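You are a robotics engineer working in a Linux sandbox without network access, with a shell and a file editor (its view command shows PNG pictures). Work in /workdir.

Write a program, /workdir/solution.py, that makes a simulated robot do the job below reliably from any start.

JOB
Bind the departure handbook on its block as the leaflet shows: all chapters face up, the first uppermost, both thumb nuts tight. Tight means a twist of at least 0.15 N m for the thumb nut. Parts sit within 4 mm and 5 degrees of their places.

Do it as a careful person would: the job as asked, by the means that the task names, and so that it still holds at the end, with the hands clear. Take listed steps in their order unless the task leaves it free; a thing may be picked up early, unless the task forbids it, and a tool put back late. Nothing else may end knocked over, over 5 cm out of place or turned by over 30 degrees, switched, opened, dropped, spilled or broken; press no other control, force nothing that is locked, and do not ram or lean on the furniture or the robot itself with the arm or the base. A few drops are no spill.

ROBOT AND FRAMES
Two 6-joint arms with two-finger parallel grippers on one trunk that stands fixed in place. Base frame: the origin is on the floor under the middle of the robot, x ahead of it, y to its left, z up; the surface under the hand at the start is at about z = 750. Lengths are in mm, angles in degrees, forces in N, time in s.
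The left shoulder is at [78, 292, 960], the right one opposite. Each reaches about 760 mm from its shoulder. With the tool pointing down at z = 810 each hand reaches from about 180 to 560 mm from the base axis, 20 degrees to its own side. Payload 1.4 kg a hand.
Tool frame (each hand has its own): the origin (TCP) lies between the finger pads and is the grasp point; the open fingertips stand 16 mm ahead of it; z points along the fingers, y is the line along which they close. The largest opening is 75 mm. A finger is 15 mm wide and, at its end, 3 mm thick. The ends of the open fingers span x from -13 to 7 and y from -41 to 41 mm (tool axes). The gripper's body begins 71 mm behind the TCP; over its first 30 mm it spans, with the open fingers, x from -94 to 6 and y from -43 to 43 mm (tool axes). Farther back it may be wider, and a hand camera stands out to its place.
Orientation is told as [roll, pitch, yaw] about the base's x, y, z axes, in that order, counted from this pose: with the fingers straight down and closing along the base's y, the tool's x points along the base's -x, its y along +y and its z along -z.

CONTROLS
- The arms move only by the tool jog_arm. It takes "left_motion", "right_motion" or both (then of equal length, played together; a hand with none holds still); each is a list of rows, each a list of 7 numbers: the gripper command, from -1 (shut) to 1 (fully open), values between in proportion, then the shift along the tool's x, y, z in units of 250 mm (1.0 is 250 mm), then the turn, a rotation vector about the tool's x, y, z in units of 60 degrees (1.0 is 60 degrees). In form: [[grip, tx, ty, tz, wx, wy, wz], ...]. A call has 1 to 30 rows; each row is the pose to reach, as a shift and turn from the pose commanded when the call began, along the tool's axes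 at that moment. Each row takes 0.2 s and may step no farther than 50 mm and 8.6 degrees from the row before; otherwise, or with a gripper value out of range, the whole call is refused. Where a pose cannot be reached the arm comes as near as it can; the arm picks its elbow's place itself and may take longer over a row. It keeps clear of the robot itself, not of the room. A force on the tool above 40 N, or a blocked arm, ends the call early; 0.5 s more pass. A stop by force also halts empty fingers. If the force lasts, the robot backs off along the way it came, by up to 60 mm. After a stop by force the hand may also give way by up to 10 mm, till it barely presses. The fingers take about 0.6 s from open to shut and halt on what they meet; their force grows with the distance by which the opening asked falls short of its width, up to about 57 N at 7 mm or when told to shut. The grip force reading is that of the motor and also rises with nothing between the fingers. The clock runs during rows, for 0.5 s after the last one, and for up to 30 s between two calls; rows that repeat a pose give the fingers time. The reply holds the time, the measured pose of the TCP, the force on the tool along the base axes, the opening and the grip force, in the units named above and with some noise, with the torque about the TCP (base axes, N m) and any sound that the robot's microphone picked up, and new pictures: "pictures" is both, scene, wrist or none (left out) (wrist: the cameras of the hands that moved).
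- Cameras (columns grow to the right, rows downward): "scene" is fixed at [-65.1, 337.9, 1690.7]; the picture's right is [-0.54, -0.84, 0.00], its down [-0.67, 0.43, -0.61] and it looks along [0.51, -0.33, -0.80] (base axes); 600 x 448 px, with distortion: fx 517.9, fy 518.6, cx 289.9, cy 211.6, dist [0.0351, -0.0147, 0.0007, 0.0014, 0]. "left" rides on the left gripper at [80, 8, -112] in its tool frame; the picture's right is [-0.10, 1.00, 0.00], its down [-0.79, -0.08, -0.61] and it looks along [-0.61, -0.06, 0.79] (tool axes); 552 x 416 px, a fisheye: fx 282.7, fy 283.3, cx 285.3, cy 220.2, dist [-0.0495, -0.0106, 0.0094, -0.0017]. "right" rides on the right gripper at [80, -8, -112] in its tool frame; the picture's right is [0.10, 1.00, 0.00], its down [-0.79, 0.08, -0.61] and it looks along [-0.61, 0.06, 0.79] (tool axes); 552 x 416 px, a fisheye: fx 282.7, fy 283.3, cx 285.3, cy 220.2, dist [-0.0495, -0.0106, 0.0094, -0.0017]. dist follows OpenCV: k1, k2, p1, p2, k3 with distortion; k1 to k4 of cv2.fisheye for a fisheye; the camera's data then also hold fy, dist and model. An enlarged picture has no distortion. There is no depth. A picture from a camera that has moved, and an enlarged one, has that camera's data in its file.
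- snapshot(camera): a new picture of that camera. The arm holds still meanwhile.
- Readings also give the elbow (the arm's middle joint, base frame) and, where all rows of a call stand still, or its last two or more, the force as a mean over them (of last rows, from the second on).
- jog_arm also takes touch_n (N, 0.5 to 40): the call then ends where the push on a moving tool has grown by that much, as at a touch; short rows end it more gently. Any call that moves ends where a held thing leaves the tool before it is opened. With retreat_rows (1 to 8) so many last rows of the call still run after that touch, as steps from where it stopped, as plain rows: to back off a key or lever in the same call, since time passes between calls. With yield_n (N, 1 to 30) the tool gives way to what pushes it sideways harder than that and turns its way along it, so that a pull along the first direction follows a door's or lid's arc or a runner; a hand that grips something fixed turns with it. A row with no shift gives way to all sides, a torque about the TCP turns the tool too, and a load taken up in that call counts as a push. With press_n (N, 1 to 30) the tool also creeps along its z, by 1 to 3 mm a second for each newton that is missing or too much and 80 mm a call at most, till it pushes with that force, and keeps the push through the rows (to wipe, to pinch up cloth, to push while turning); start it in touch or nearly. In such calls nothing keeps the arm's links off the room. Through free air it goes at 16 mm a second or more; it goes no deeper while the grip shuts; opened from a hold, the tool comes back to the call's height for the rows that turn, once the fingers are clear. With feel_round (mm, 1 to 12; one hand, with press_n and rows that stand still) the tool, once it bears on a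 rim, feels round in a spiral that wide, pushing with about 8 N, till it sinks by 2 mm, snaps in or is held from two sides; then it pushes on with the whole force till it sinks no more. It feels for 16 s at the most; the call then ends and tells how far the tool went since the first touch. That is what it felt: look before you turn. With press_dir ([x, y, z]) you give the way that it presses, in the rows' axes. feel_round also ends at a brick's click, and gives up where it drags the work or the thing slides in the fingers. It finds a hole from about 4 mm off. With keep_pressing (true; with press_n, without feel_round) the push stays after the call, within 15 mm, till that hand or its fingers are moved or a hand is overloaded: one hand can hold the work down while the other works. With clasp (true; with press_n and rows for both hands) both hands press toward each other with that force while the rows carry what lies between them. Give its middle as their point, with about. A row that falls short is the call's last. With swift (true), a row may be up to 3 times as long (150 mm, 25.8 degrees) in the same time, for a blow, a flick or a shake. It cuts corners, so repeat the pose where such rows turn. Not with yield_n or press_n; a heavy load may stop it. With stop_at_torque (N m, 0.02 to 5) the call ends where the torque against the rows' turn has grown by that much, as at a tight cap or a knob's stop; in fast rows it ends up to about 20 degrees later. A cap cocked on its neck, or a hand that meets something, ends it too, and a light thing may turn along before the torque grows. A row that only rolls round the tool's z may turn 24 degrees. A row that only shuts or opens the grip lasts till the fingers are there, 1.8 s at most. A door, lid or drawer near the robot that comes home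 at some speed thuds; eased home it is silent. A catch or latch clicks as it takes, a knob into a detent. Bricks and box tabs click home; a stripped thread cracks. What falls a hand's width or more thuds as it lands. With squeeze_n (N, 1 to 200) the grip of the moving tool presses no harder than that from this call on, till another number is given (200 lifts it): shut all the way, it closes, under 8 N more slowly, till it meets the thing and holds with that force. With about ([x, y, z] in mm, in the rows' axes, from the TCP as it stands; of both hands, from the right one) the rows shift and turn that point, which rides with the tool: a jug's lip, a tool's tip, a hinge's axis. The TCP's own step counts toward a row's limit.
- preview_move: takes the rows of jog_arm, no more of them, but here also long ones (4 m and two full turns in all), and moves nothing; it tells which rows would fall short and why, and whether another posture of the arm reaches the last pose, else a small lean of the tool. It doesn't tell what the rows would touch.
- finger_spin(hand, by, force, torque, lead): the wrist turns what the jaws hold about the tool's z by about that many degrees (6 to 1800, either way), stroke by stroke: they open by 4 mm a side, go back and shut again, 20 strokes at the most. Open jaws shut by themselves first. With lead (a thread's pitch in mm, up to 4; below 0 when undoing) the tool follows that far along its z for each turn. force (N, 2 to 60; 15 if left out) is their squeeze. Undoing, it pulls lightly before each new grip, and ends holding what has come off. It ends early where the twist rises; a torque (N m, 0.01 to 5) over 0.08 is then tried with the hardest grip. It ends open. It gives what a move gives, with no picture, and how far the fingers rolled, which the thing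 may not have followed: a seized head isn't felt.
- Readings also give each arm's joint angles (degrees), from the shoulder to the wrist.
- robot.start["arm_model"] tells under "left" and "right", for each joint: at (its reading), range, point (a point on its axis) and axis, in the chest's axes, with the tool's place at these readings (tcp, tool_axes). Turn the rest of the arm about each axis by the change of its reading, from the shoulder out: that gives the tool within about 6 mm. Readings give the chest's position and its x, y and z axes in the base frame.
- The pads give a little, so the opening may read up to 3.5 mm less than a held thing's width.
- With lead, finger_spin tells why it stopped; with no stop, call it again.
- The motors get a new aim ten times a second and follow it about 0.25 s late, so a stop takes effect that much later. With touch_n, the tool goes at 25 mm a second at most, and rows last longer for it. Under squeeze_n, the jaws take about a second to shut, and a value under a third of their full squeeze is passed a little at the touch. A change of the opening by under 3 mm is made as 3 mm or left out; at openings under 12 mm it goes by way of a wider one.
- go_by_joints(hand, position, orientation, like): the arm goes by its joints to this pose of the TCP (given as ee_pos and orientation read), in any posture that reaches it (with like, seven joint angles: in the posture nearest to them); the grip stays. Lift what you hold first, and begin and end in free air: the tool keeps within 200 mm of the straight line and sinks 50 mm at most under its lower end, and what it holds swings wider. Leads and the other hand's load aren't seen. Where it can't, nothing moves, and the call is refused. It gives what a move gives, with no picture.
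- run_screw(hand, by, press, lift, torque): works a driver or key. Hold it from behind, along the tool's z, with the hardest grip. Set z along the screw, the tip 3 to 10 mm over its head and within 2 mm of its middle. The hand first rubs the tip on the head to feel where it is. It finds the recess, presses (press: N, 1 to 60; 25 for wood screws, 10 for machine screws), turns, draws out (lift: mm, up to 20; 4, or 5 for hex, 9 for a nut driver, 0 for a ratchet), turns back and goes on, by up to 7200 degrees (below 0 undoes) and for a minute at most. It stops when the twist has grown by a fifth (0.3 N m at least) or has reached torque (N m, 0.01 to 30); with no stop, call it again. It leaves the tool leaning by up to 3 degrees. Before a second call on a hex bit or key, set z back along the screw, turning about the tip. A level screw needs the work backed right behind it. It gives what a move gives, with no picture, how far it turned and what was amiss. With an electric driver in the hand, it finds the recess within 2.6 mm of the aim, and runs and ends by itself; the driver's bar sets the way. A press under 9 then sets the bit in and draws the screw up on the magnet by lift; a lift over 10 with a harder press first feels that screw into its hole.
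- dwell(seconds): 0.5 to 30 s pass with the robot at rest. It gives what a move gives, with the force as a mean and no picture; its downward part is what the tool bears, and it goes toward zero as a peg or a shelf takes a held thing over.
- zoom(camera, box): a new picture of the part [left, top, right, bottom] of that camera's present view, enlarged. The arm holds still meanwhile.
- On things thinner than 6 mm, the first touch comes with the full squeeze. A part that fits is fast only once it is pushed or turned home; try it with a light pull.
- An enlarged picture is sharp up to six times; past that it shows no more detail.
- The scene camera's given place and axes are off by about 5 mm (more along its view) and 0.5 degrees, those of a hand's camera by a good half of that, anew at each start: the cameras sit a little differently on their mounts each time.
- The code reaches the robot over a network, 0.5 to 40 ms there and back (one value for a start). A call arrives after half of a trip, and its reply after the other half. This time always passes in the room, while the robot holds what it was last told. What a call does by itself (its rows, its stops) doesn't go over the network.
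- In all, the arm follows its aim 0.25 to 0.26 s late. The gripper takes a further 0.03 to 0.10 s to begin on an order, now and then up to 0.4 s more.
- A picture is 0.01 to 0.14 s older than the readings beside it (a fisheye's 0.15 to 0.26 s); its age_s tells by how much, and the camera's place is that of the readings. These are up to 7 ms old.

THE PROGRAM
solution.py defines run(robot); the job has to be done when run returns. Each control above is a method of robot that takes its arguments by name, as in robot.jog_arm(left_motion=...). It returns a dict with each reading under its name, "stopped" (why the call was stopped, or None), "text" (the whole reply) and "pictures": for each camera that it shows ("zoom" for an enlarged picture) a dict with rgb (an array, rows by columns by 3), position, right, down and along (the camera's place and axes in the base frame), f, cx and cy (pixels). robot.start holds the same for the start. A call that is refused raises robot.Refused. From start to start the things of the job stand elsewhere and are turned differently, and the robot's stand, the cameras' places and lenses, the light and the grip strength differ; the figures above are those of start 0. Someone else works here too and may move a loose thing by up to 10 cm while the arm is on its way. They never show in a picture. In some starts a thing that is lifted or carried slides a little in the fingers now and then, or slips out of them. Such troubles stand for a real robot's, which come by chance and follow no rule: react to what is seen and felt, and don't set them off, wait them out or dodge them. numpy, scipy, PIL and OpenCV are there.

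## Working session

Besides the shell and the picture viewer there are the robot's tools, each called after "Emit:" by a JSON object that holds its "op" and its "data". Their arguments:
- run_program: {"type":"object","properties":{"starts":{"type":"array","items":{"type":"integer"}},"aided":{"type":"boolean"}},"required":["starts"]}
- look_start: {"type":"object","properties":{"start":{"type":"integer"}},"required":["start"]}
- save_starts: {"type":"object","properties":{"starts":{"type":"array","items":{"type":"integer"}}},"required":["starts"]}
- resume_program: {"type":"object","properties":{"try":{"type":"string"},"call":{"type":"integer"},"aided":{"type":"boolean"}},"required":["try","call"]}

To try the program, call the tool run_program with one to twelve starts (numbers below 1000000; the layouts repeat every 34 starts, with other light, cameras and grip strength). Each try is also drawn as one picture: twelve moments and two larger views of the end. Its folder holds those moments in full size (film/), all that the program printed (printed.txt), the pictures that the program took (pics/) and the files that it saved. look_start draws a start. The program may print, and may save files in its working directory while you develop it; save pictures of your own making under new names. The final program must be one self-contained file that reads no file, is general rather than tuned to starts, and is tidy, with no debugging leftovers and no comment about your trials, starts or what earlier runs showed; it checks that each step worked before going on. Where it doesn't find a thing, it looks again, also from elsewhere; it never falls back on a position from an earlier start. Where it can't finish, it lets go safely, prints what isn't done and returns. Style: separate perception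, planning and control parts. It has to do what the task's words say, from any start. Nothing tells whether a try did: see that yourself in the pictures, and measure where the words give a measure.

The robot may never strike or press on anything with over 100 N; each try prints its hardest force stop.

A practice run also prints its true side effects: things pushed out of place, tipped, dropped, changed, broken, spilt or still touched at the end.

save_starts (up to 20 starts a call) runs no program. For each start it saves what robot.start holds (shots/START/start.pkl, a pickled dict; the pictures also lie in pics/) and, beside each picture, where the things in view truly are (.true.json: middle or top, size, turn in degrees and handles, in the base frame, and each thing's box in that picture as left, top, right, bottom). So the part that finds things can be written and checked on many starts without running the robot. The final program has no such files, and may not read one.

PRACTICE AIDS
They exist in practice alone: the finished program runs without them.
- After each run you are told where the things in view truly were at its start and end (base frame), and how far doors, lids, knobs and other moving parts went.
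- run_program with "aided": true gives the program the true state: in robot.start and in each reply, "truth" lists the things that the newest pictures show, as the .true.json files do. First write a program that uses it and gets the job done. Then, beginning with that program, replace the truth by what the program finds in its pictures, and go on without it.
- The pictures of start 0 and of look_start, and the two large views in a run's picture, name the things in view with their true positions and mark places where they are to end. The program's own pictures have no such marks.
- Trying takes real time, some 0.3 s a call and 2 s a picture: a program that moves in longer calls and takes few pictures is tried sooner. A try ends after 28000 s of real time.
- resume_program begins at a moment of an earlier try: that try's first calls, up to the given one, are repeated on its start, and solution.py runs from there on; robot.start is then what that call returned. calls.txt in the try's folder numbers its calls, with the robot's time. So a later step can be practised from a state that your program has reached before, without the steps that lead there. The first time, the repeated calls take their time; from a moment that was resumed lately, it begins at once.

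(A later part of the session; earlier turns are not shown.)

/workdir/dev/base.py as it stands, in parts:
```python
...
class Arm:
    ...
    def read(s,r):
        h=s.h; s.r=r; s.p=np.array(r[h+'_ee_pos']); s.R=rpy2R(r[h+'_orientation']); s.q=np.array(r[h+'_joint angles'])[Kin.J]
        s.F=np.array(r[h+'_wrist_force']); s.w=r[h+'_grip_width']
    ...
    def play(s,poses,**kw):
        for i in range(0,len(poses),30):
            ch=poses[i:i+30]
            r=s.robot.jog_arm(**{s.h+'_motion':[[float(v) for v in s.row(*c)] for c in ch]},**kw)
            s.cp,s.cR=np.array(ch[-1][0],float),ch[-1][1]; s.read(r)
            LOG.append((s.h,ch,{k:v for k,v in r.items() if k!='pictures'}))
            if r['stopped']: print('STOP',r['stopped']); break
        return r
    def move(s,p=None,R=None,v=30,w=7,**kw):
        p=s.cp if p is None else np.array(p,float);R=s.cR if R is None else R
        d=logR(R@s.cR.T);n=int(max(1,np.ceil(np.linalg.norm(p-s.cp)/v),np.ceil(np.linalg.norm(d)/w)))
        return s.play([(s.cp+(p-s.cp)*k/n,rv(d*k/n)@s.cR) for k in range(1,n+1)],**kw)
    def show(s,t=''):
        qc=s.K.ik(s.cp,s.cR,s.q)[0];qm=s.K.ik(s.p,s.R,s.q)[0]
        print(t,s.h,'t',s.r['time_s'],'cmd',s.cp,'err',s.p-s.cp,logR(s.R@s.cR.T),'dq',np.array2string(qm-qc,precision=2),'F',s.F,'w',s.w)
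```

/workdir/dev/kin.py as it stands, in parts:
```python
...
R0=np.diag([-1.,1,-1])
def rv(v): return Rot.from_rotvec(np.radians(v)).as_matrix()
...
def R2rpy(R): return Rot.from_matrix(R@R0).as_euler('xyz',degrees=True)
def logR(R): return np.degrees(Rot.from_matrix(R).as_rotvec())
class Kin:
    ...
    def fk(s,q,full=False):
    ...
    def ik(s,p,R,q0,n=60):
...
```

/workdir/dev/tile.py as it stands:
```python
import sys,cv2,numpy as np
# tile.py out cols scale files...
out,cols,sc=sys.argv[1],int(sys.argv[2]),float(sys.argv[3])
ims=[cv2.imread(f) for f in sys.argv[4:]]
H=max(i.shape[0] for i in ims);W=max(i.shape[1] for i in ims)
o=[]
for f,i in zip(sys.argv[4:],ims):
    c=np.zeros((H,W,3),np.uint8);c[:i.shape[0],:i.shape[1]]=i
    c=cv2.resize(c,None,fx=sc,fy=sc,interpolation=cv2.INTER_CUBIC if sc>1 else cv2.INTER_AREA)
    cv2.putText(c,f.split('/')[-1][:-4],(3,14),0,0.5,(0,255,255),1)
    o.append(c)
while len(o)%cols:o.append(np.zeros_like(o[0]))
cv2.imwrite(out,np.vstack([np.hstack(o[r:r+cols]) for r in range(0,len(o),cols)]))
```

Emit:
{"op": "run_program", "data": {"starts": [4,5], "aided": true}}

```text
start 4: the program ran to its end; ended at 123 s after 160 calls; force stops 0; side effects: none; picture: runs/005_start4/film.png
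truly, at the start (base frame, mm): daily life chapter middle [496.0, -294.0, 835.0], turned 146.0 degrees; enrolment chapter middle [466.0, -178.0, 835.0], turned 135.0 degrees; insurance chapter middle [510.0, -353.0, 835.0], turned 121.0 degrees; bank chapter middle [481.0, -236.0, 835.0], turned 104.0 degrees; housing chapter middle [459.0, -149.0, 835.0], turned 88.0 degrees; flight chapter middle [503.0, -324.0, 835.0], turned 74.0 degrees; visa chapter middle [473.0, -207.0, 835.0], turned 63.0 degrees; front cover middle [488.0, -265.0, 830.0], turned 104.0 degrees; clamping strip middle [475.0, 330.0, 772.0], turned -85.0 degrees; thumb nut middle [473.0, 397.0, 765.0], turned -16.0 degrees; thumb nut middle [368.0, 406.0, 763.0], turned 46.0 degrees; back cover middle [458.0, 169.0, 835.0], turned -90.0 degrees; binding block middle [458.0, 170.0, 782.0], turned -90.0 degrees; fastener board middle [473.0, 354.0, 760.0], turned -85.0 degrees; chapter sorter middle [485.0, -251.0, 778.0], turned -76.0 degrees
truly, at the end (base frame, mm): daily life chapter middle [496.0, -294.0, 835.0], turned 146.0 degrees; enrolment chapter middle [466.0, -178.0, 835.0], turned 135.0 degrees; insurance chapter middle [510.0, -353.0, 835.0], turned 121.0 degrees; bank chapter middle [481.0, -236.0, 835.0], turned 104.0 degrees; housing chapter middle [459.0, -149.0, 835.0], turned 88.0 degrees; flight chapter middle [503.0, -324.0, 835.0], turned 74.0 degrees; visa chapter middle [473.0, -207.0, 835.0], turned 63.0 degrees; front cover middle [488.0, -265.0, 830.0], turned 104.0 degrees; clamping strip middle [475.0, 330.0, 772.0], turned -85.0 degrees; thumb nut middle [473.0, 397.0, 765.0], turned -16.0 degrees; thumb nut middle [368.0, 406.0, 763.0], turned 46.0 degrees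; back cover middle [458.0, 169.0, 835.0], turned -90.0 degrees; binding block middle [458.0, 170.0, 782.0], turned -90.0 degrees; fastener board middle [473.0, 354.0, 760.0], turned -85.0 degrees; leaflet middle [825.0, 211.0, 883.0], turned -75.0 degrees; chapter sorter middle [485.0, -251.0, 778.0], turned -76.0 degrees
-0.1]
right_moment: [0.01, -0.01, -0.04]
right_grip_width: 75.0
right_gripper_force: 0.1
right_joint angles: [-34.9, 6.5, 0.0, 89.3, 84.9, 90.2, -34.2]
right_elbow: [100.9, -327.9, 1222.0]
chest position: [0.1, 0.0, 959.9]
chest axes: [[1.0, 0.0001, 0.0], [-0.0001, 1.0, 0.0001], [0.0, -0.0001, 1.0]]
 left t 1.2 cmd [458. 370. 900.] err [-12.5   2.8   1.5] [-0.1  2.1  3.4] dq [-0.87 -0.76  1.34  1.5   0.24  2.53] F [-8.9 -0.3 -2.4] w 75.0
 right t 3.5 cmd [ 400. -250. 1060.] err [-5.2  3.9 -4.3] [0.3 2.7 2.2] dq [-0.03  1.07 -1.11  2.52 -2.05 -1.25] F [7.  0.1 5.4] w 75.0
 right t 7.1 cmd [ 458.  106. 1060.] err [ 1.9 -1.1 -1.8] [-1.2  0.8 -1.4] dq [-0.09 -0.96  0.65  2.73  1.31 -1.3 ] F [-10.5  -5.5   0.8] w 75.0
 right t 8.8 cmd [458. 106. 900.] err [3.  0.1 4.9] [-0.8  0.6 -0.9] dq [-0.08 -1.41  0.4   2.65  0.82 -0.82] F [-2.6 -0.6  3.9] w 75.0

start 5: the program ran to its end; ended at 125 s after 160 calls; force stops 0; side effects: book chapter is still touched; picture: runs/005_start5/film.png
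truly, at the start (base frame, mm): daily life chapter middle [429.0, -237.0, 835.0], turned 127.0 degrees; enrolment chapter middle [440.0, -118.0, 835.0], turned 116.0 degrees; insurance chapter middle [424.0, -297.0, 835.0], turned 101.0 degrees; bank chapter middle [435.0, -177.0, 835.0], turned 85.0 degrees; housing chapter middle [443.0, -88.0, 835.0], turned 68.0 degrees; flight chapter middle [427.0, -267.0, 835.0], turned 54.0 degrees; visa chapter middle [437.0, -148.0, 835.0], turned 43.0 degrees; front cover middle [432.0, -207.0, 830.0], turned 85.0 degrees; clamping strip middle [404.0, 349.0, 772.0], turned -90.0 degrees; thumb nut middle [513.0, 412.0, 762.0], turned 11.0 degrees; thumb nut middle [406.0, 403.0, 765.0], turned 69.0 degrees; back cover middle [408.0, 219.0, 835.0], turned -90.0 degrees; binding block middle [408.0, 220.0, 782.0], turned -90.0 degrees; chapter sorter middle [433.0, -193.0, 778.0], turned -95.0 degrees; fastener board middle [404.0, 374.0, 760.0], turned -90.0 degrees
truly, at the end (base frame, mm): daily life chapter middle [429.0, -239.0, 835.0], turned 172.0 degrees; enrolment chapter middle [440.0, -120.0, 835.0], turned 172.0 degrees; insurance chapter middle [424.0, -299.0, 835.0], turned 172.0 degrees; bank chapter middle [435.0, -180.0, 835.0], turned 172.0 degrees; housing chapter middle [442.0, -92.0, 835.0], turned -95.0 degrees; flight chapter middle [427.0, -269.0, 835.0], turned 172.0 degrees; visa chapter middle [437.0, -150.0, 835.0], turned 172.0 degrees; front cover middle [432.0, -209.0, 830.0], turned 172.0 degrees; clamping strip middle [404.0, 349.0, 772.0], turned -90.0 degrees; thumb nut middle [513.0, 412.0, 762.0], turned 11.0 degrees; thumb nut middle [406.0, 403.0, 765.0], turned 69.0 degrees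; back cover middle [408.0, 219.0, 835.0], turned -90.0 degrees; fastener board middle [404.0, 374.0, 760.0], turned -90.0 degrees; binding block middle [408.0, 220.0, 782.0], turned -90.0 degrees; leaflet middle [754.0, 252.0, 883.0], turned -79.0 degrees; chapter sorter middle [433.0, -195.0, 778.0], turned -95.0 degrees
.1, -0.3, 0.1]
right_moment: [0.04, 0.01, 0.02]
right_grip_width: 74.9
right_gripper_force: 0.1
right_joint angles: [-29.7, 6.3, 0.0, 89.3, 84.8, 91.2, -28.8]
right_elbow: [102.9, -323.9, 1221.8]
chest position: [0.1, 0.1, 960.0]
chest axes: [[1.0, 0.0001, 0.0], [-0.0001, 1.0, 0.0], [0.0, 0.0, 1.0]]
 left t 1.4 cmd [408. 420. 900.] err [-10.9  -2.2   3.2] [-0.4  1.2  3.2] dq [-0.53 -1.27  1.47  1.06 -0.09  2.67] F [-7.9 -1.2 -1.1] w 74.9
 right t 3.8 cmd [ 400. -250. 1060.] err [-3.  3. -5.] [-0.1  2.3  2. ] dq [ 0.04  1.17 -0.87  1.84 -1.48 -1.38] F [5.8 0.2 4.3] w 74.9
 right t 7.1 cmd [ 408.  156. 1060.] err [  1.2  -4.6 -14.8] [-3.4  1.  -1.4] dq [-0.32 -1.14  1.59  5.13  1.15 -3.42] F [-8.4 -5.7  0.6] w 74.9
 right t 8.9 cmd [408. 156. 900.] err [ 5.7  3.2 36.3] [ 1.4 -3.1 -0.9] dq [ 0.02 -4.48 -0.23  2.41  0.86 -1.27] F [-5.6 -3.1  9.3] w 74.9
```

```bash
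cd /workdir; ls runs/005_start5/film runs/005_start5/pics; python3 -c "import matplotlib" ; cat > dev/plot.py <<'E'
import cv2,numpy as np
COL=[(200,0,0),(0,0,220),(0,150,0),(0,140,200),(160,0,160),(90,90,90)]
def plot(series,title='',W=300,H=220):
    im=np.full((H,W,3),255,np.uint8)
    X=np.concatenate([s[0] for s in series]);Y=np.concatenate([s[1] for s in series])
    x0,x1,y0,y1=X.min(),X.max()+1e-9,Y.min(),Y.max()+1e-9
    for k,(x,y) in enumerate(series):
        P=np.c_[10+(np.array(x)-x0)/(x1-x0)*(W-20),H-15-(np.array(y)-y0)/(y1-y0)*(H-35)]
        cv2.polylines(im,[(P*16).astype(np.int32)],False,COL[k%6],1,cv2.LINE_AA,4)
        for p in P: cv2.circle(im,(int(p[0]),int(p[1])),1,COL[k%6],-1)
    cv2.putText(im,f'{title} y[{y0:.2f},{y1:.2f}] x[{x0:.0f},{x1:.0f}]',(2,12),0,0.38,(0,0,0),1)
    cv2.rectangle(im,(0,0),(W-1,H-1),(180,180,180))
    return im
E
python3 - <<'E'
import sys,pickle;sys.path.insert(0,'dev')
from plot import *
rows=[]
for st,h in ((4,'left'),(4,'right'),(5,'left')):
    d=pickle.load(open(f'runs/005_start{st}/log.pkl','rb'))[h];n=np.arange(len(d))
    rows.append(np.hstack([plot([(n,d[:,j]-d[0,j]),(n,d[:,6+j]-d[0,j]),(n,d[:,12+j]-d[0,j])],f'{h} J{j+1}') for j in range(6)]))
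cv2.imwrite('out/a.png',np.vstack(rows))
E
python3 dev/tile.py out/b.png 3 1 runs/005_start5/pics/004*.png runs/005_start5/film/11* runs/005_start4/pics/004*.png runs/005_start4/film/11*
```

```text
runs/005_start5/film:
00_0s.png
01_9s.png
02_20s.png
03_35s.png
04_45s.png
05_56s.png
06_66s.png
07_76s.png
08_87s.png
09_102s.png
10_114s.png
11_125s.png

runs/005_start5/pics:
000_left.json
000_left.png
000_right.json
000_right.png
000_scene.json
000_scene.png
005_right.json
005_right.png
005_scene.json
005_scene.pngTraceback (most recent call last):
  File "<string>", line 1, in <module>
    import matplotlib
ModuleNotFoundError: No module named 'matplotlib'
[ WARN:0@0.007] global loadsave.cpp:275 findDecoder imread_('runs/005_start5/pics/004*.png'): can't open/read file: check file path/integrity
[ WARN:0@0.019] global loadsave.cpp:275 findDecoder imread_('runs/005_start4/pics/004*.png'): can't open/read file: check file path/integrity
Traceback (most recent call last):
  File "/workdir/dev/tile.py", line 5, in <module>
    H=max(i.shape[0] for i in ims);W=max(i.shape[1] for i in ims)
  File "/workdir/dev/tile.py", line 5, in <genexpr>
    H=max(i.shape[0] for i in ims);W=max(i.shape[1] for i in ims)
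          ^^^^^^^
AttributeError: 'NoneType' object has no attribute 'shape'
```

View /workdir/out/a.png

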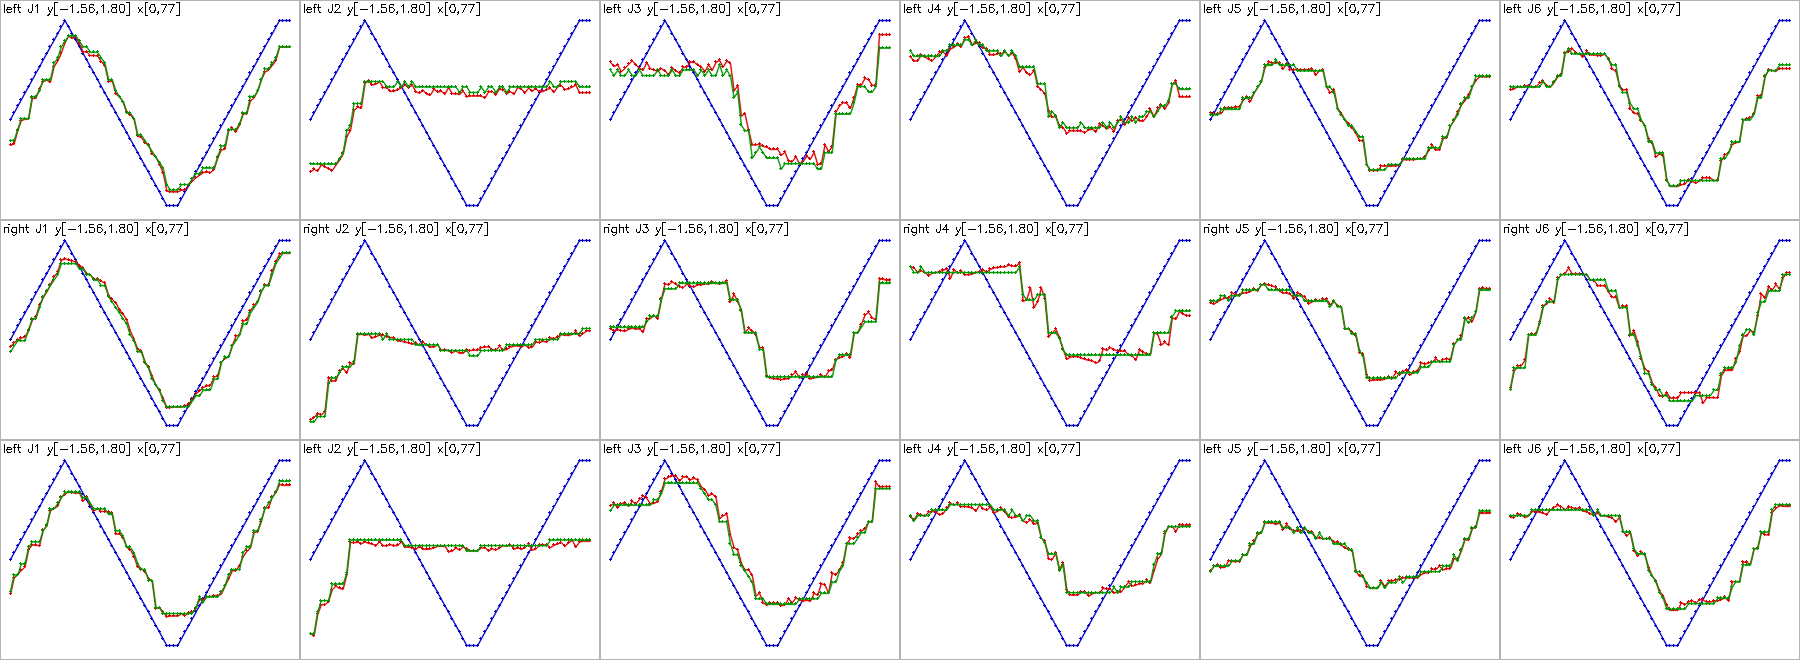

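View /workdir/out/b.png

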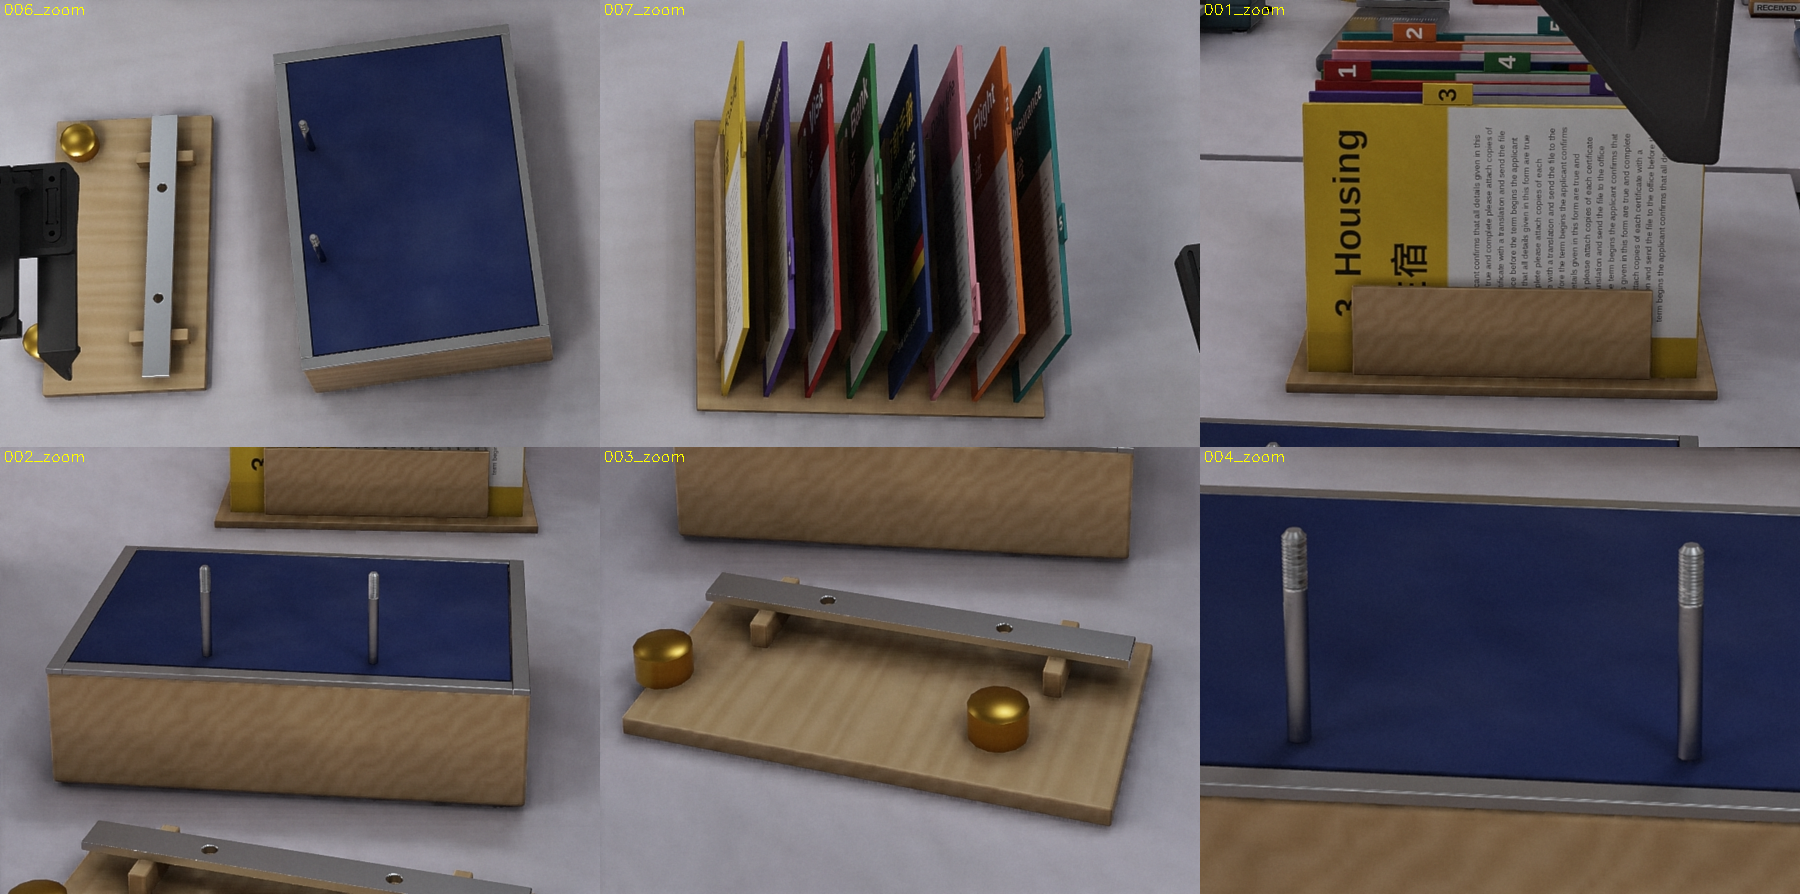

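```bash
cd /workdir; python3 dev/tile.py out/b.png 3 0.9 runs/005_start5/pics/005*.png runs/005_start5/film/11* runs/005_start4/pics/005*.png runs/005_start4/film/11*; python3 -c "
import cv2;print(cv2.imread('runs/005_start5/film.png').shape)"
```

```text
(1000, 1280, 3)
```

View /workdir/out/b.png

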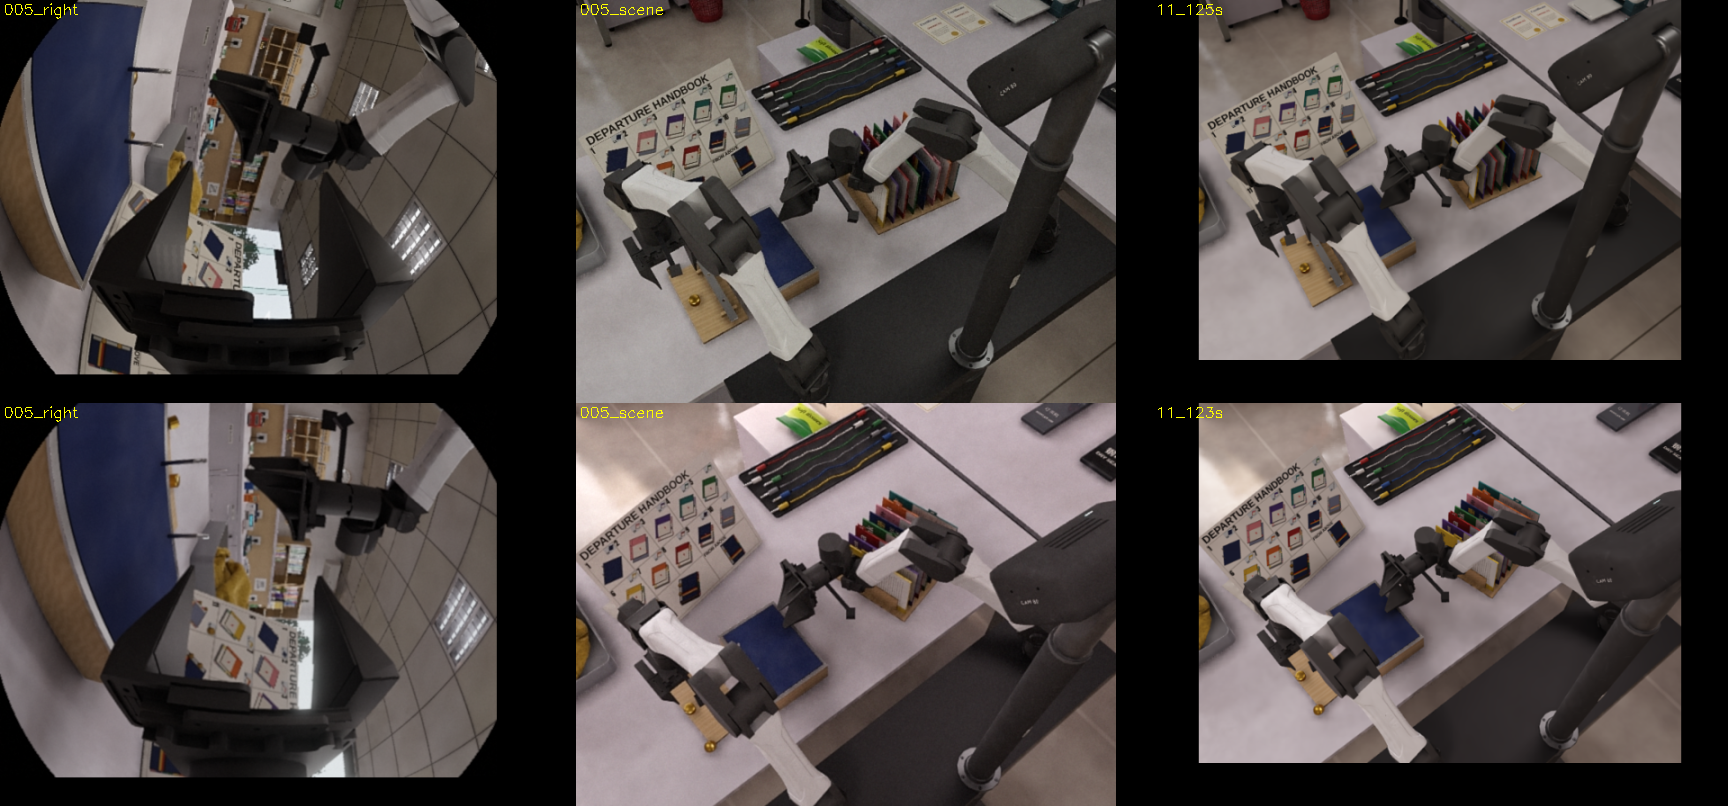

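View /workdir/runs/005_start5/film.png

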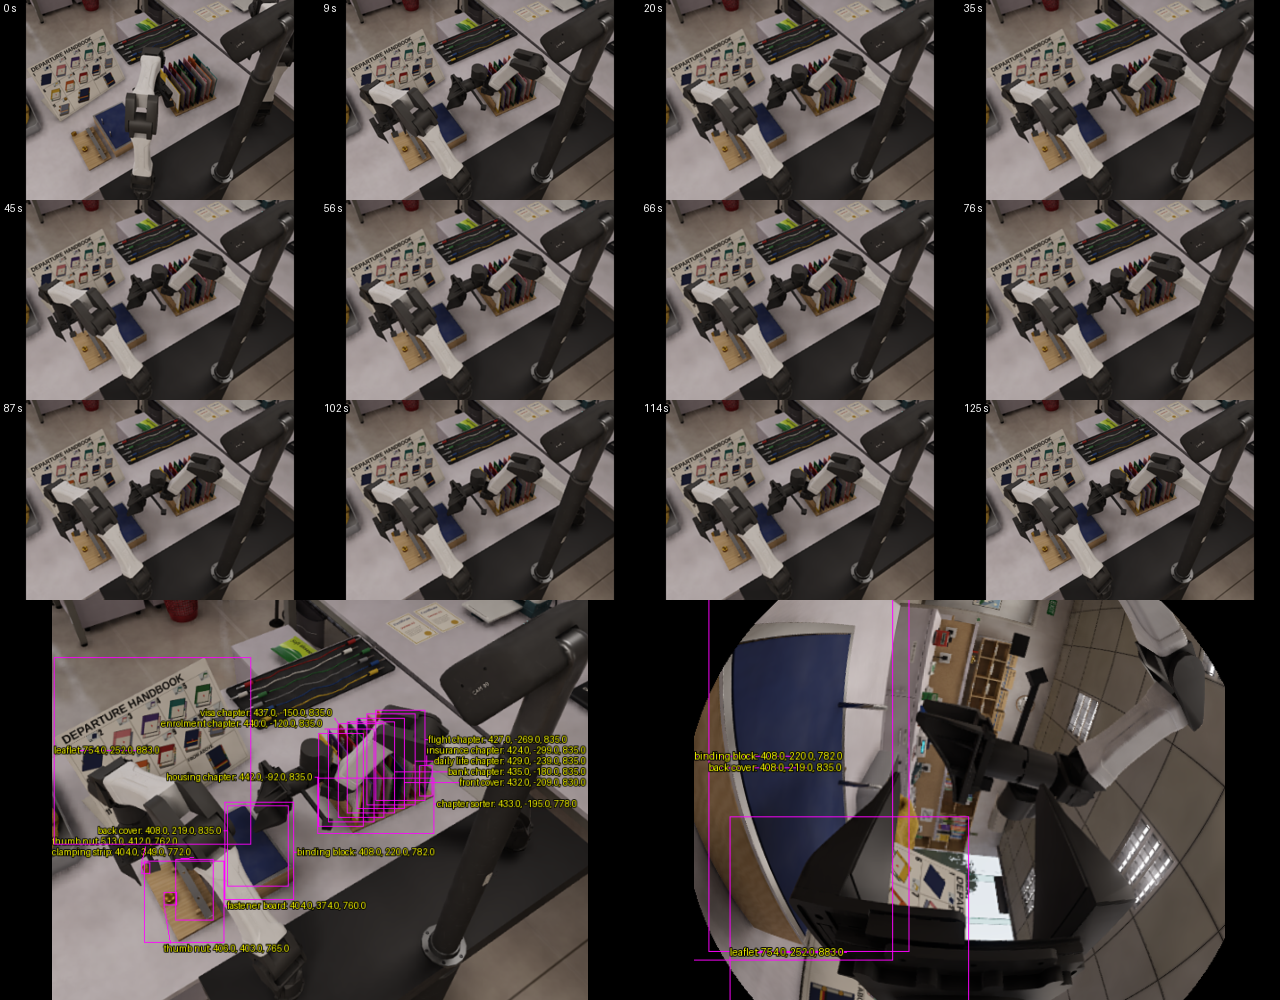

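```bash
cd /workdir
cat > dev/cam.py <<'E'
import cv2,json
class View:
    def __init__(s,d):
        s.rgb=np.asarray(d['rgb']);s.p=np.array(d['position'],float)
        s.R=Rot.from_matrix(np.c_[d['right'],d['down'],d['along']]).as_matrix()
        s.f=np.array([d['f'],d.get('fy',d['f'])]);s.c=np.array([d['cx'],d['cy']]);s.model=d.get('model');s.k=np.array(d.get('dist',[0]*5),float)
    def pix(s,X):
        X=np.atleast_2d(X)
        if s.model=='fisheye':
            r=np.hypot(X[:,0],X[:,1])+1e-12;t=np.arctan2(r,X[:,2]);k=s.k
            u=X[:,:2]*(t*(1+k[0]*t**2+k[1]*t**4+k[2]*t**6+k[3]*t**8)/r)[:,None]
        else:
            u=X[:,:2]/X[:,2:];x,y=u.T;r2=x*x+y*y;k=s.k;g=1+k[0]*r2+k[1]*r2**2+k[4]*r2**3
            u=np.c_[x*g+2*k[2]*x*y+k[3]*(r2+2*x*x),y*g+k[2]*(r2+2*y*y)+2*k[3]*x*y]
        return u*s.f+s.c
    def proj(s,P): return s.pix((np.atleast_2d(P)-s.p)@s.R)
def load(f):
    d=json.load(open(f[:-4]+'.json'));d['rgb']=cv2.imread(f)[:,:,::-1].copy();return d
def draw(im,v,P,sc=1,col=(0,255,0),closed=False):
    P=np.array(P,float)
    if closed:P=np.vstack([P,P[:1]])
    Q=np.vstack([np.linspace(a,b,8) for a,b in zip(P[:-1],P[1:])])
    cv2.polylines(im,[np.clip((((v.proj(Q)+.5)*sc-.5)*16),-1e6,1e6).astype(np.int32)],False,col,1,cv2.LINE_AA,4)
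E
cat > dev/t1.py <<'E'
exec(open('dev/kin.py').read());exec(open('dev/cam.py').read())
ims=[]
for f in ['003_left','075_right','077_right','075_scene']:
    v=View(load(f'runs/004_start10/pics/{f}.png'));sc=1.5
    im=cv2.resize(v.rgb[:,:,::-1],None,fx=sc,fy=sc,interpolation=cv2.INTER_CUBIC)
    draw(im,v,[[458+a,69+b,813] for a,b in((-105,-74),(105,-74),(105,74),(-105,74))],sc,closed=True)
    for a in(-40,40):draw(im,v,[[458+a,131,813],[458+a,131,859]],sc)
    for k in range(8):
        draw(im,v,[np.array([452,-342,904])+rv([0,0,-10])@[a,105-30*k,0] for a in(-105,105)],sc)
    ims.append(im[:624,:828])
cv2.imwrite('out/a.png',np.vstack([np.hstack(ims[:2]),np.hstack(ims[2:])]))
E
python3 dev/t1.py
```

```text
(no output)
```

View /workdir/out/a.png

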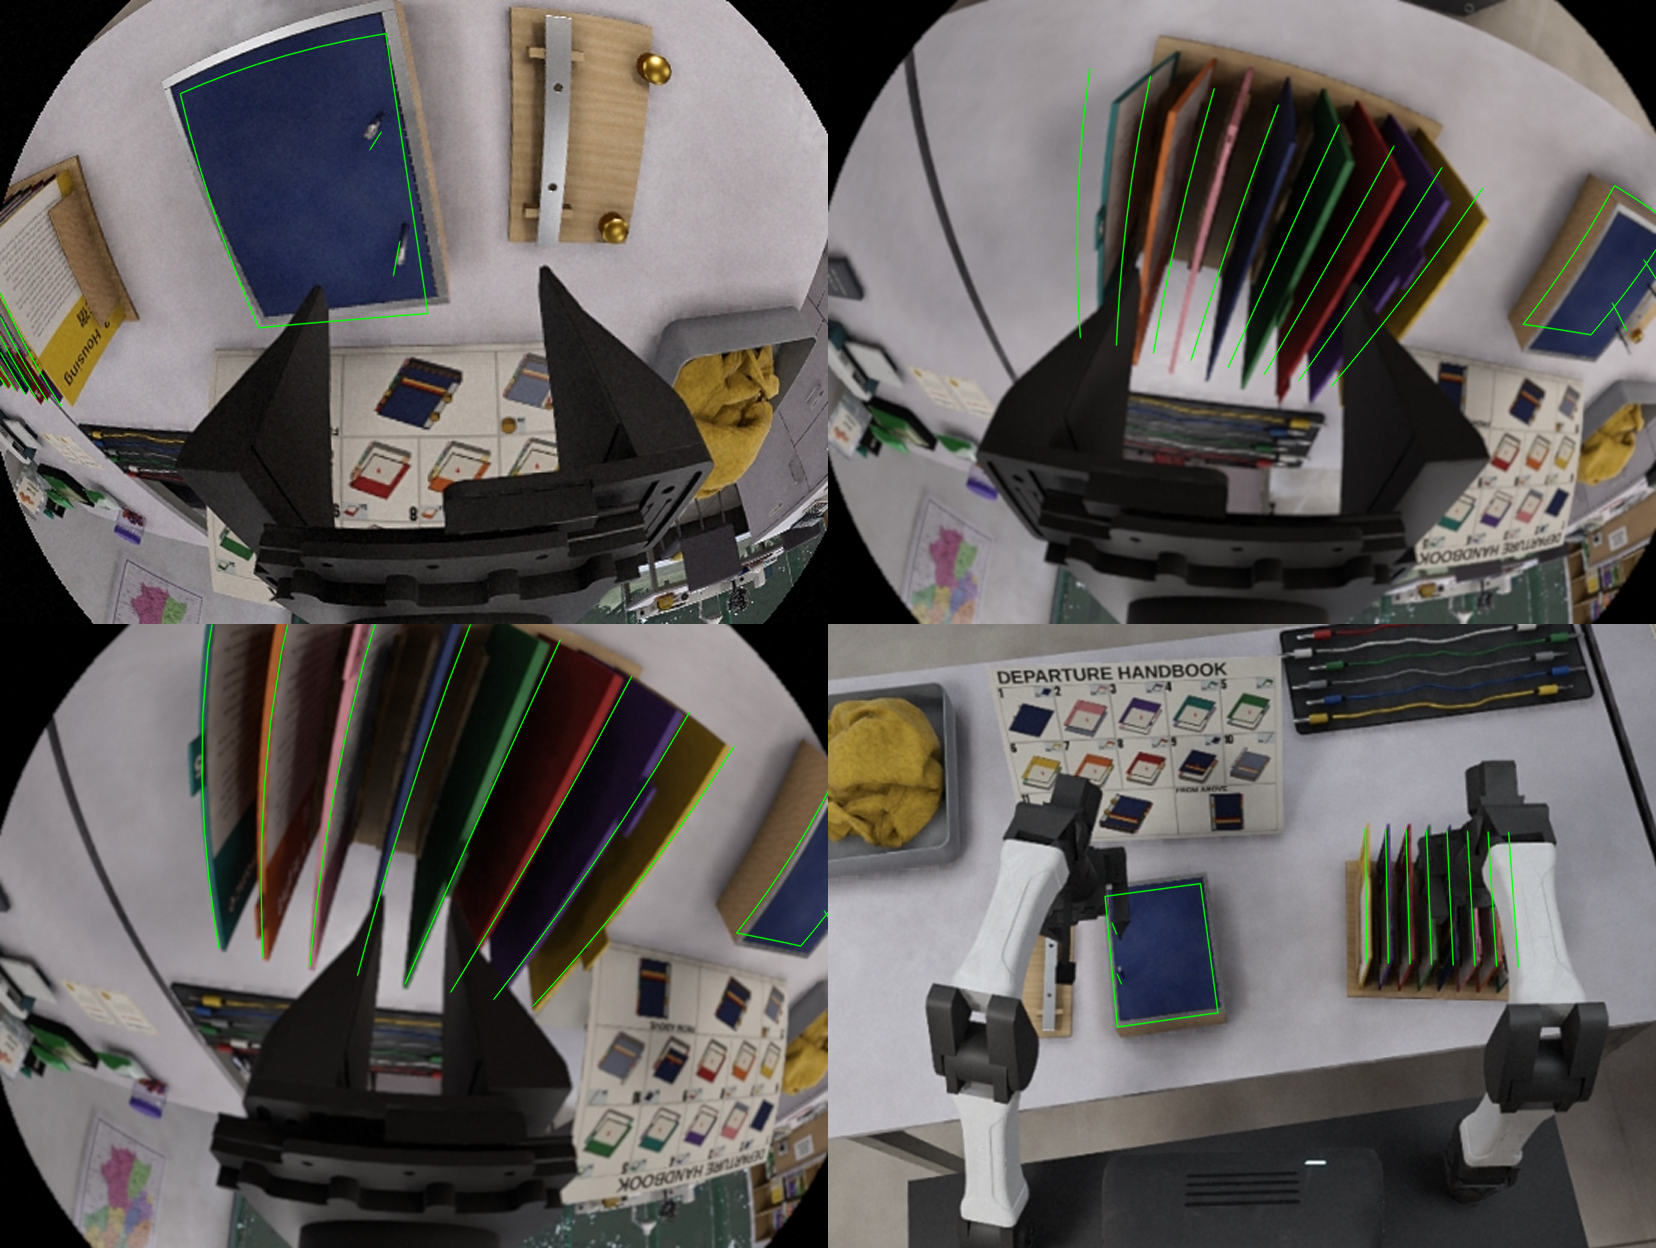

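```bash
cd /workdir; cat > dev/e3.py <<'E'
def sync(A,p,R):
    r=A.robot.go_by_joints(hand=A.h,position=[float(v) for v in p],orientation=[float(v) for v in R2rpy(R)]);A.read(r);A.cp=np.array(p,float);A.cR=R
def settle(A,p,R,n=3):
    qs=A.K.ik(p,R,A.q)[0]
    for i in range(n):
        A.read(A.robot.dwell(seconds=0.5))
        q=A.K.ik(A.p,A.R,A.q)[0];c=A.K.ik(A.cp,A.cR,A.q)[0]
        A.play([A.K.fk(c+0.8*(qs-q))])
    print('settled',A.p-p,logR(A.R@R.T))
def run(robot):
    L,Rr=Arm(robot,'left'),Arm(robot,'right')
    T={t['name']:t for t in robot.start['truth']}
    b=np.array(T['binding block']['centre']);so=np.array(T['chapter sorter']['centre']);yaw=T['chapter sorter']['yaw']+90
    sync(L,L.p,L.R);sync(Rr,Rr.p,Rr.R)
    RL=rv([-12,0,0])@rv([0,0,90])@R0
    pL=np.array([b[0],b[1]+75,1075])-RL@[80,8,-112]
    print(L.K.ik(pL,RL,L.q))
    L.move(pL,RL);L.show()
    a=np.radians(45);G=np.array([[-np.cos(a),np.sin(a),0],[0,0,1],[np.sin(a),np.cos(a),0]]).T;g=np.array([0,-62,0])
    S=rv([0,0,yaw])@rv([-90,0,0]);c=np.r_[T['daily life chapter']['centre'][:2],830]
    p=c+S@g;R=S@G
    Rr.g=-0.5;Rr.move(p+[0,0,120],R);Rr.move(p+[0,0,55],R);settle(Rr,p+[0,0,55],R);robot.snapshot(camera='right')
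    Rr.move(Rr.cp-[0,0,55],v=10);settle(Rr,p,R,2);robot.snapshot(camera='right')
    Rr.g=-1;Rr.play([(Rr.cp,Rr.cR)]*3);Rr.show('shut');robot.snapshot(camera='right')
    Rr.move(p+[0,0,185],R,v=15);Rr.show();robot.dwell(seconds=0.5);robot.snapshot(camera='right')
    S=rv([-8,0,0]);hole=np.array([b[0],b[1]+61,885]);p2=hole+S@(g-[0,62,0]);R2=S@G
    Rr.move([p2[0],p2[1]-130,1030],R2);Rr.show()
    Rr.move([p2[0],p2[1]-50,p2[2]+40],R2);Rr.show()
    robot.dwell(seconds=0.5)
    for cam in('left','right','scene'):robot.snapshot(camera=cam)
    Rr.move(p2,R2);settle(Rr,p2,R2)
    for cam in('left','right','scene'):r=robot.snapshot(camera=cam)
    print([t for t in r['truth'] if 'daily' in t['name']])
    robot.zoom(camera='left',box=[205,70,365,170]);robot.zoom(camera='right',box=[200,0,360,120])
    A=Rr;q0=A.K.ik(p2+[0,0,15],R2,A.q)[0];out={};print(q0)
    f=np.array([.25,1.2,.8,1.2,.7,.55]);rng=np.random.default_rng(0)
    for name,sg,n in (('p1',1,1),('p4',1,4),('m1',-1,1),('m4',-1,4)):
        rec=[];s=sg*np.array([1,1,-1,1,1,1])
        for i in range(12):
            q=q0+rng.uniform(-.3,.3,6);c0=q-s*(f+0.9);c1=q+s*f
            A.play([A.K.fk(c0)]*3+[A.K.fk(c0+(c1-c0)*k/n) for k in range(1,n+1)]+[A.K.fk(c1)]*2)
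            q1=A.K.ik(A.p,A.R,A.q)[0];p1=A.p-A.K.fk(q)[0]
            A.play([A.K.fk(q)]*2)
            rec.append(np.r_[q1-q,A.K.ik(A.p,A.R,A.q)[0]-q,p1,A.p-A.K.fk(q)[0]])
        rec=np.array(rec);print(name,np.array2string(rec.mean(0),precision=2),'\n  ',np.array2string(rec.std(0),precision=2))
E
cat dev/kin.py dev/base.py dev/e3.py > solution.py
```

```text
(no output)
```

Emit:
{"op": "run_program", "data": {"starts": [5], "aided": true}}

```text
start 5: the program crashed; ended at 33 s after 32 calls; force stops 0; side effects: none; picture: runs/006_start5/film.png
truly, at the start (base frame, mm): daily life chapter middle [429.0, -237.0, 835.0], turned 127.0 degrees; enrolment chapter middle [440.0, -118.0, 835.0], turned 116.0 degrees; insurance chapter middle [424.0, -297.0, 835.0], turned 101.0 degrees; bank chapter middle [435.0, -177.0, 835.0], turned 85.0 degrees; housing chapter middle [443.0, -88.0, 835.0], turned 68.0 degrees; flight chapter middle [427.0, -267.0, 835.0], turned 54.0 degrees; visa chapter middle [437.0, -148.0, 835.0], turned 43.0 degrees; front cover middle [432.0, -207.0, 830.0], turned 85.0 degrees; clamping strip middle [404.0, 349.0, 772.0], turned -90.0 degrees; thumb nut middle [513.0, 412.0, 762.0], turned 11.0 degrees; thumb nut middle [406.0, 403.0, 765.0], turned 69.0 degrees; back cover middle [408.0, 219.0, 835.0], turned -90.0 degrees; binding block middle [408.0, 220.0, 782.0], turned -90.0 degrees; chapter sorter middle [433.0, -193.0, 778.0], turned -95.0 degrees; fastener board middle [404.0, 374.0, 760.0], turned -90.0 degrees
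truly, at the end (base frame, mm): daily life chapter middle [441.0, 54.0, 752.0], turned -92.0 degrees; enrolment chapter middle [440.0, -118.0, 835.0], turned 85.0 degrees; insurance chapter middle [424.0, -297.0, 835.0], turned 87.0 degrees; bank chapter middle [435.0, -177.0, 835.0], turned 84.0 degrees; housing chapter middle [443.0, -88.0, 835.0], turned 81.0 degrees; flight chapter middle [427.0, -267.0, 835.0], turned 79.0 degrees; visa chapter middle [437.0, -147.0, 835.0], turned -95.0 degrees; front cover middle [432.0, -207.0, 830.0], turned 79.0 degrees; clamping strip middle [404.0, 349.0, 772.0], turned -90.0 degrees; thumb nut middle [513.0, 412.0, 762.0], turned 11.0 degrees; thumb nut middle [406.0, 403.0, 765.0], turned 69.0 degrees; back cover middle [408.0, 219.0, 835.0], turned -90.0 degrees; binding block middle [408.0, 220.0, 782.0], turned -90.0 degrees; fastener board middle [404.0, 374.0, 760.0], turned -90.0 degrees; chapter sorter middle [433.0, -193.0, 778.0], turned -95.0 degrees; leaflet middle [754.0, 252.0, 883.0], turned -79.0 degrees
(array([-19.7,  25.1,  83.9,  75.1,  78.7,  69.9]), np.float64(8.554398692175065e-05))
 left t 4.8 cmd [416.  350.  948.8] err [-9.9 -0.5  0.5] [ 0.9  1.1 -2. ] dq [ 0.21 -0.91  0.95  0.97  1.36 -1.73] F [-8.8 -3.2 -1.6] w 74.9
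settled [ 0.1  0.5 -0.7] [ 0.1 -0.1  0.1]
settled [-1.3  0.6 -1.2] [-0.1  0.1 -0.1]
shut right t 20.4 cmd [ 429.2 -236.3  885.6] err [-1.3 -2.6  4.7] [-0.  -0.2 -0.4] dq [-0.27 -1.05 -0.02  0.88  0.15  0.03] F [-3.  -2.   3.2] w 3.5
 right t 23.5 cmd [ 429. -237. 1077.] err [ 1.2 -2.3 -8.2] [ 0.1  0.2 -1.1] dq [-0.25  0.06  1.71 -1.43  0.51  0.76] F [-2.   0.  -5.6] w 3.5
STOP stopped in row 11 (right hand): the held thing left the tool; the commanded pose is now the measured one
 right t 28.0 cmd [ 408.    28.2 1030. ] err [  9.7 -47.5  13.9] [-13.7  -0.5  -2.1] dq [ -5.92 -10.82  -4.7   24.71  -1.55 -12.62] F [0.2 0.3 0.2] w 0.0
 right t 29.4 cmd [408.  108.2 942.3] err [  8.8 -72.2  -6.8] [-15.3   0.6  -0.6] dq [ -8.28 -13.76   6.4   18.4   -5.36 -12.5 ] F [ 1.  -0.9  3.5] w 0.0
Traceback (most recent call last):
  File "solution.py", line 93, in run
    Rr.move(p2,R2);settle(Rr,p2,R2)
                   ~~~~~~^^^^^^^^^^
  File "solution.py", line 70, in settle
    A.play([A.K.fk(c+0.8*(qs-q))])
    ~~~~~~^^^^^^^^^^^^^^^^^^^^^^^^
  File "solution.py", line 51, in play
    r=s.robot.jog_arm(**{s.h+'_motion':[[float(v) for v in s.row(*c)] for c in ch]},**kw)
Refused: row 1 steps farther than a row can; nothing moved
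```

```bash
cd /workdir; cat runs/006_start5/calls.txt | tr '\n' ';'; python3 dev/tile.py out/b.png 4 0.8 $(ls runs/006_start5/pics/*.png | grep -v 000_) runs/006_start5/film/{07,08,09,10,11}*
```

```text
1 0.8 s go_by_joints;2 1.5 s go_by_joints;3 4.8 s jog_arm;4 7.4 s jog_arm;5 8.5 s jog_arm;6 9.5 s dwell;7 10.2 s jog_arm;8 11.3 s dwell;9 12.0 s jog_arm;10 13.0 s dwell;11 13.7 s jog_arm;12 13.8 s snapshot;13 15.5 s jog_arm;14 16.5 s dwell;15 17.2 s jog_arm;16 18.3 s dwell;17 19.0 s jog_arm;18 19.0 s snapshot;19 20.4 s jog_arm;20 20.4 s snapshot;21 23.5 s jog_arm;22 24.5 s dwell;23 24.6 s snapshot;24 28.0 s jog_arm;25 29.4 s jog_arm;26 30.4 s dwell;27 30.4 s snapshot;28 30.4 s snapshot;29 30.5 s snapshot;30 31.6 s jog_arm;31 32.6 s dwell;
```

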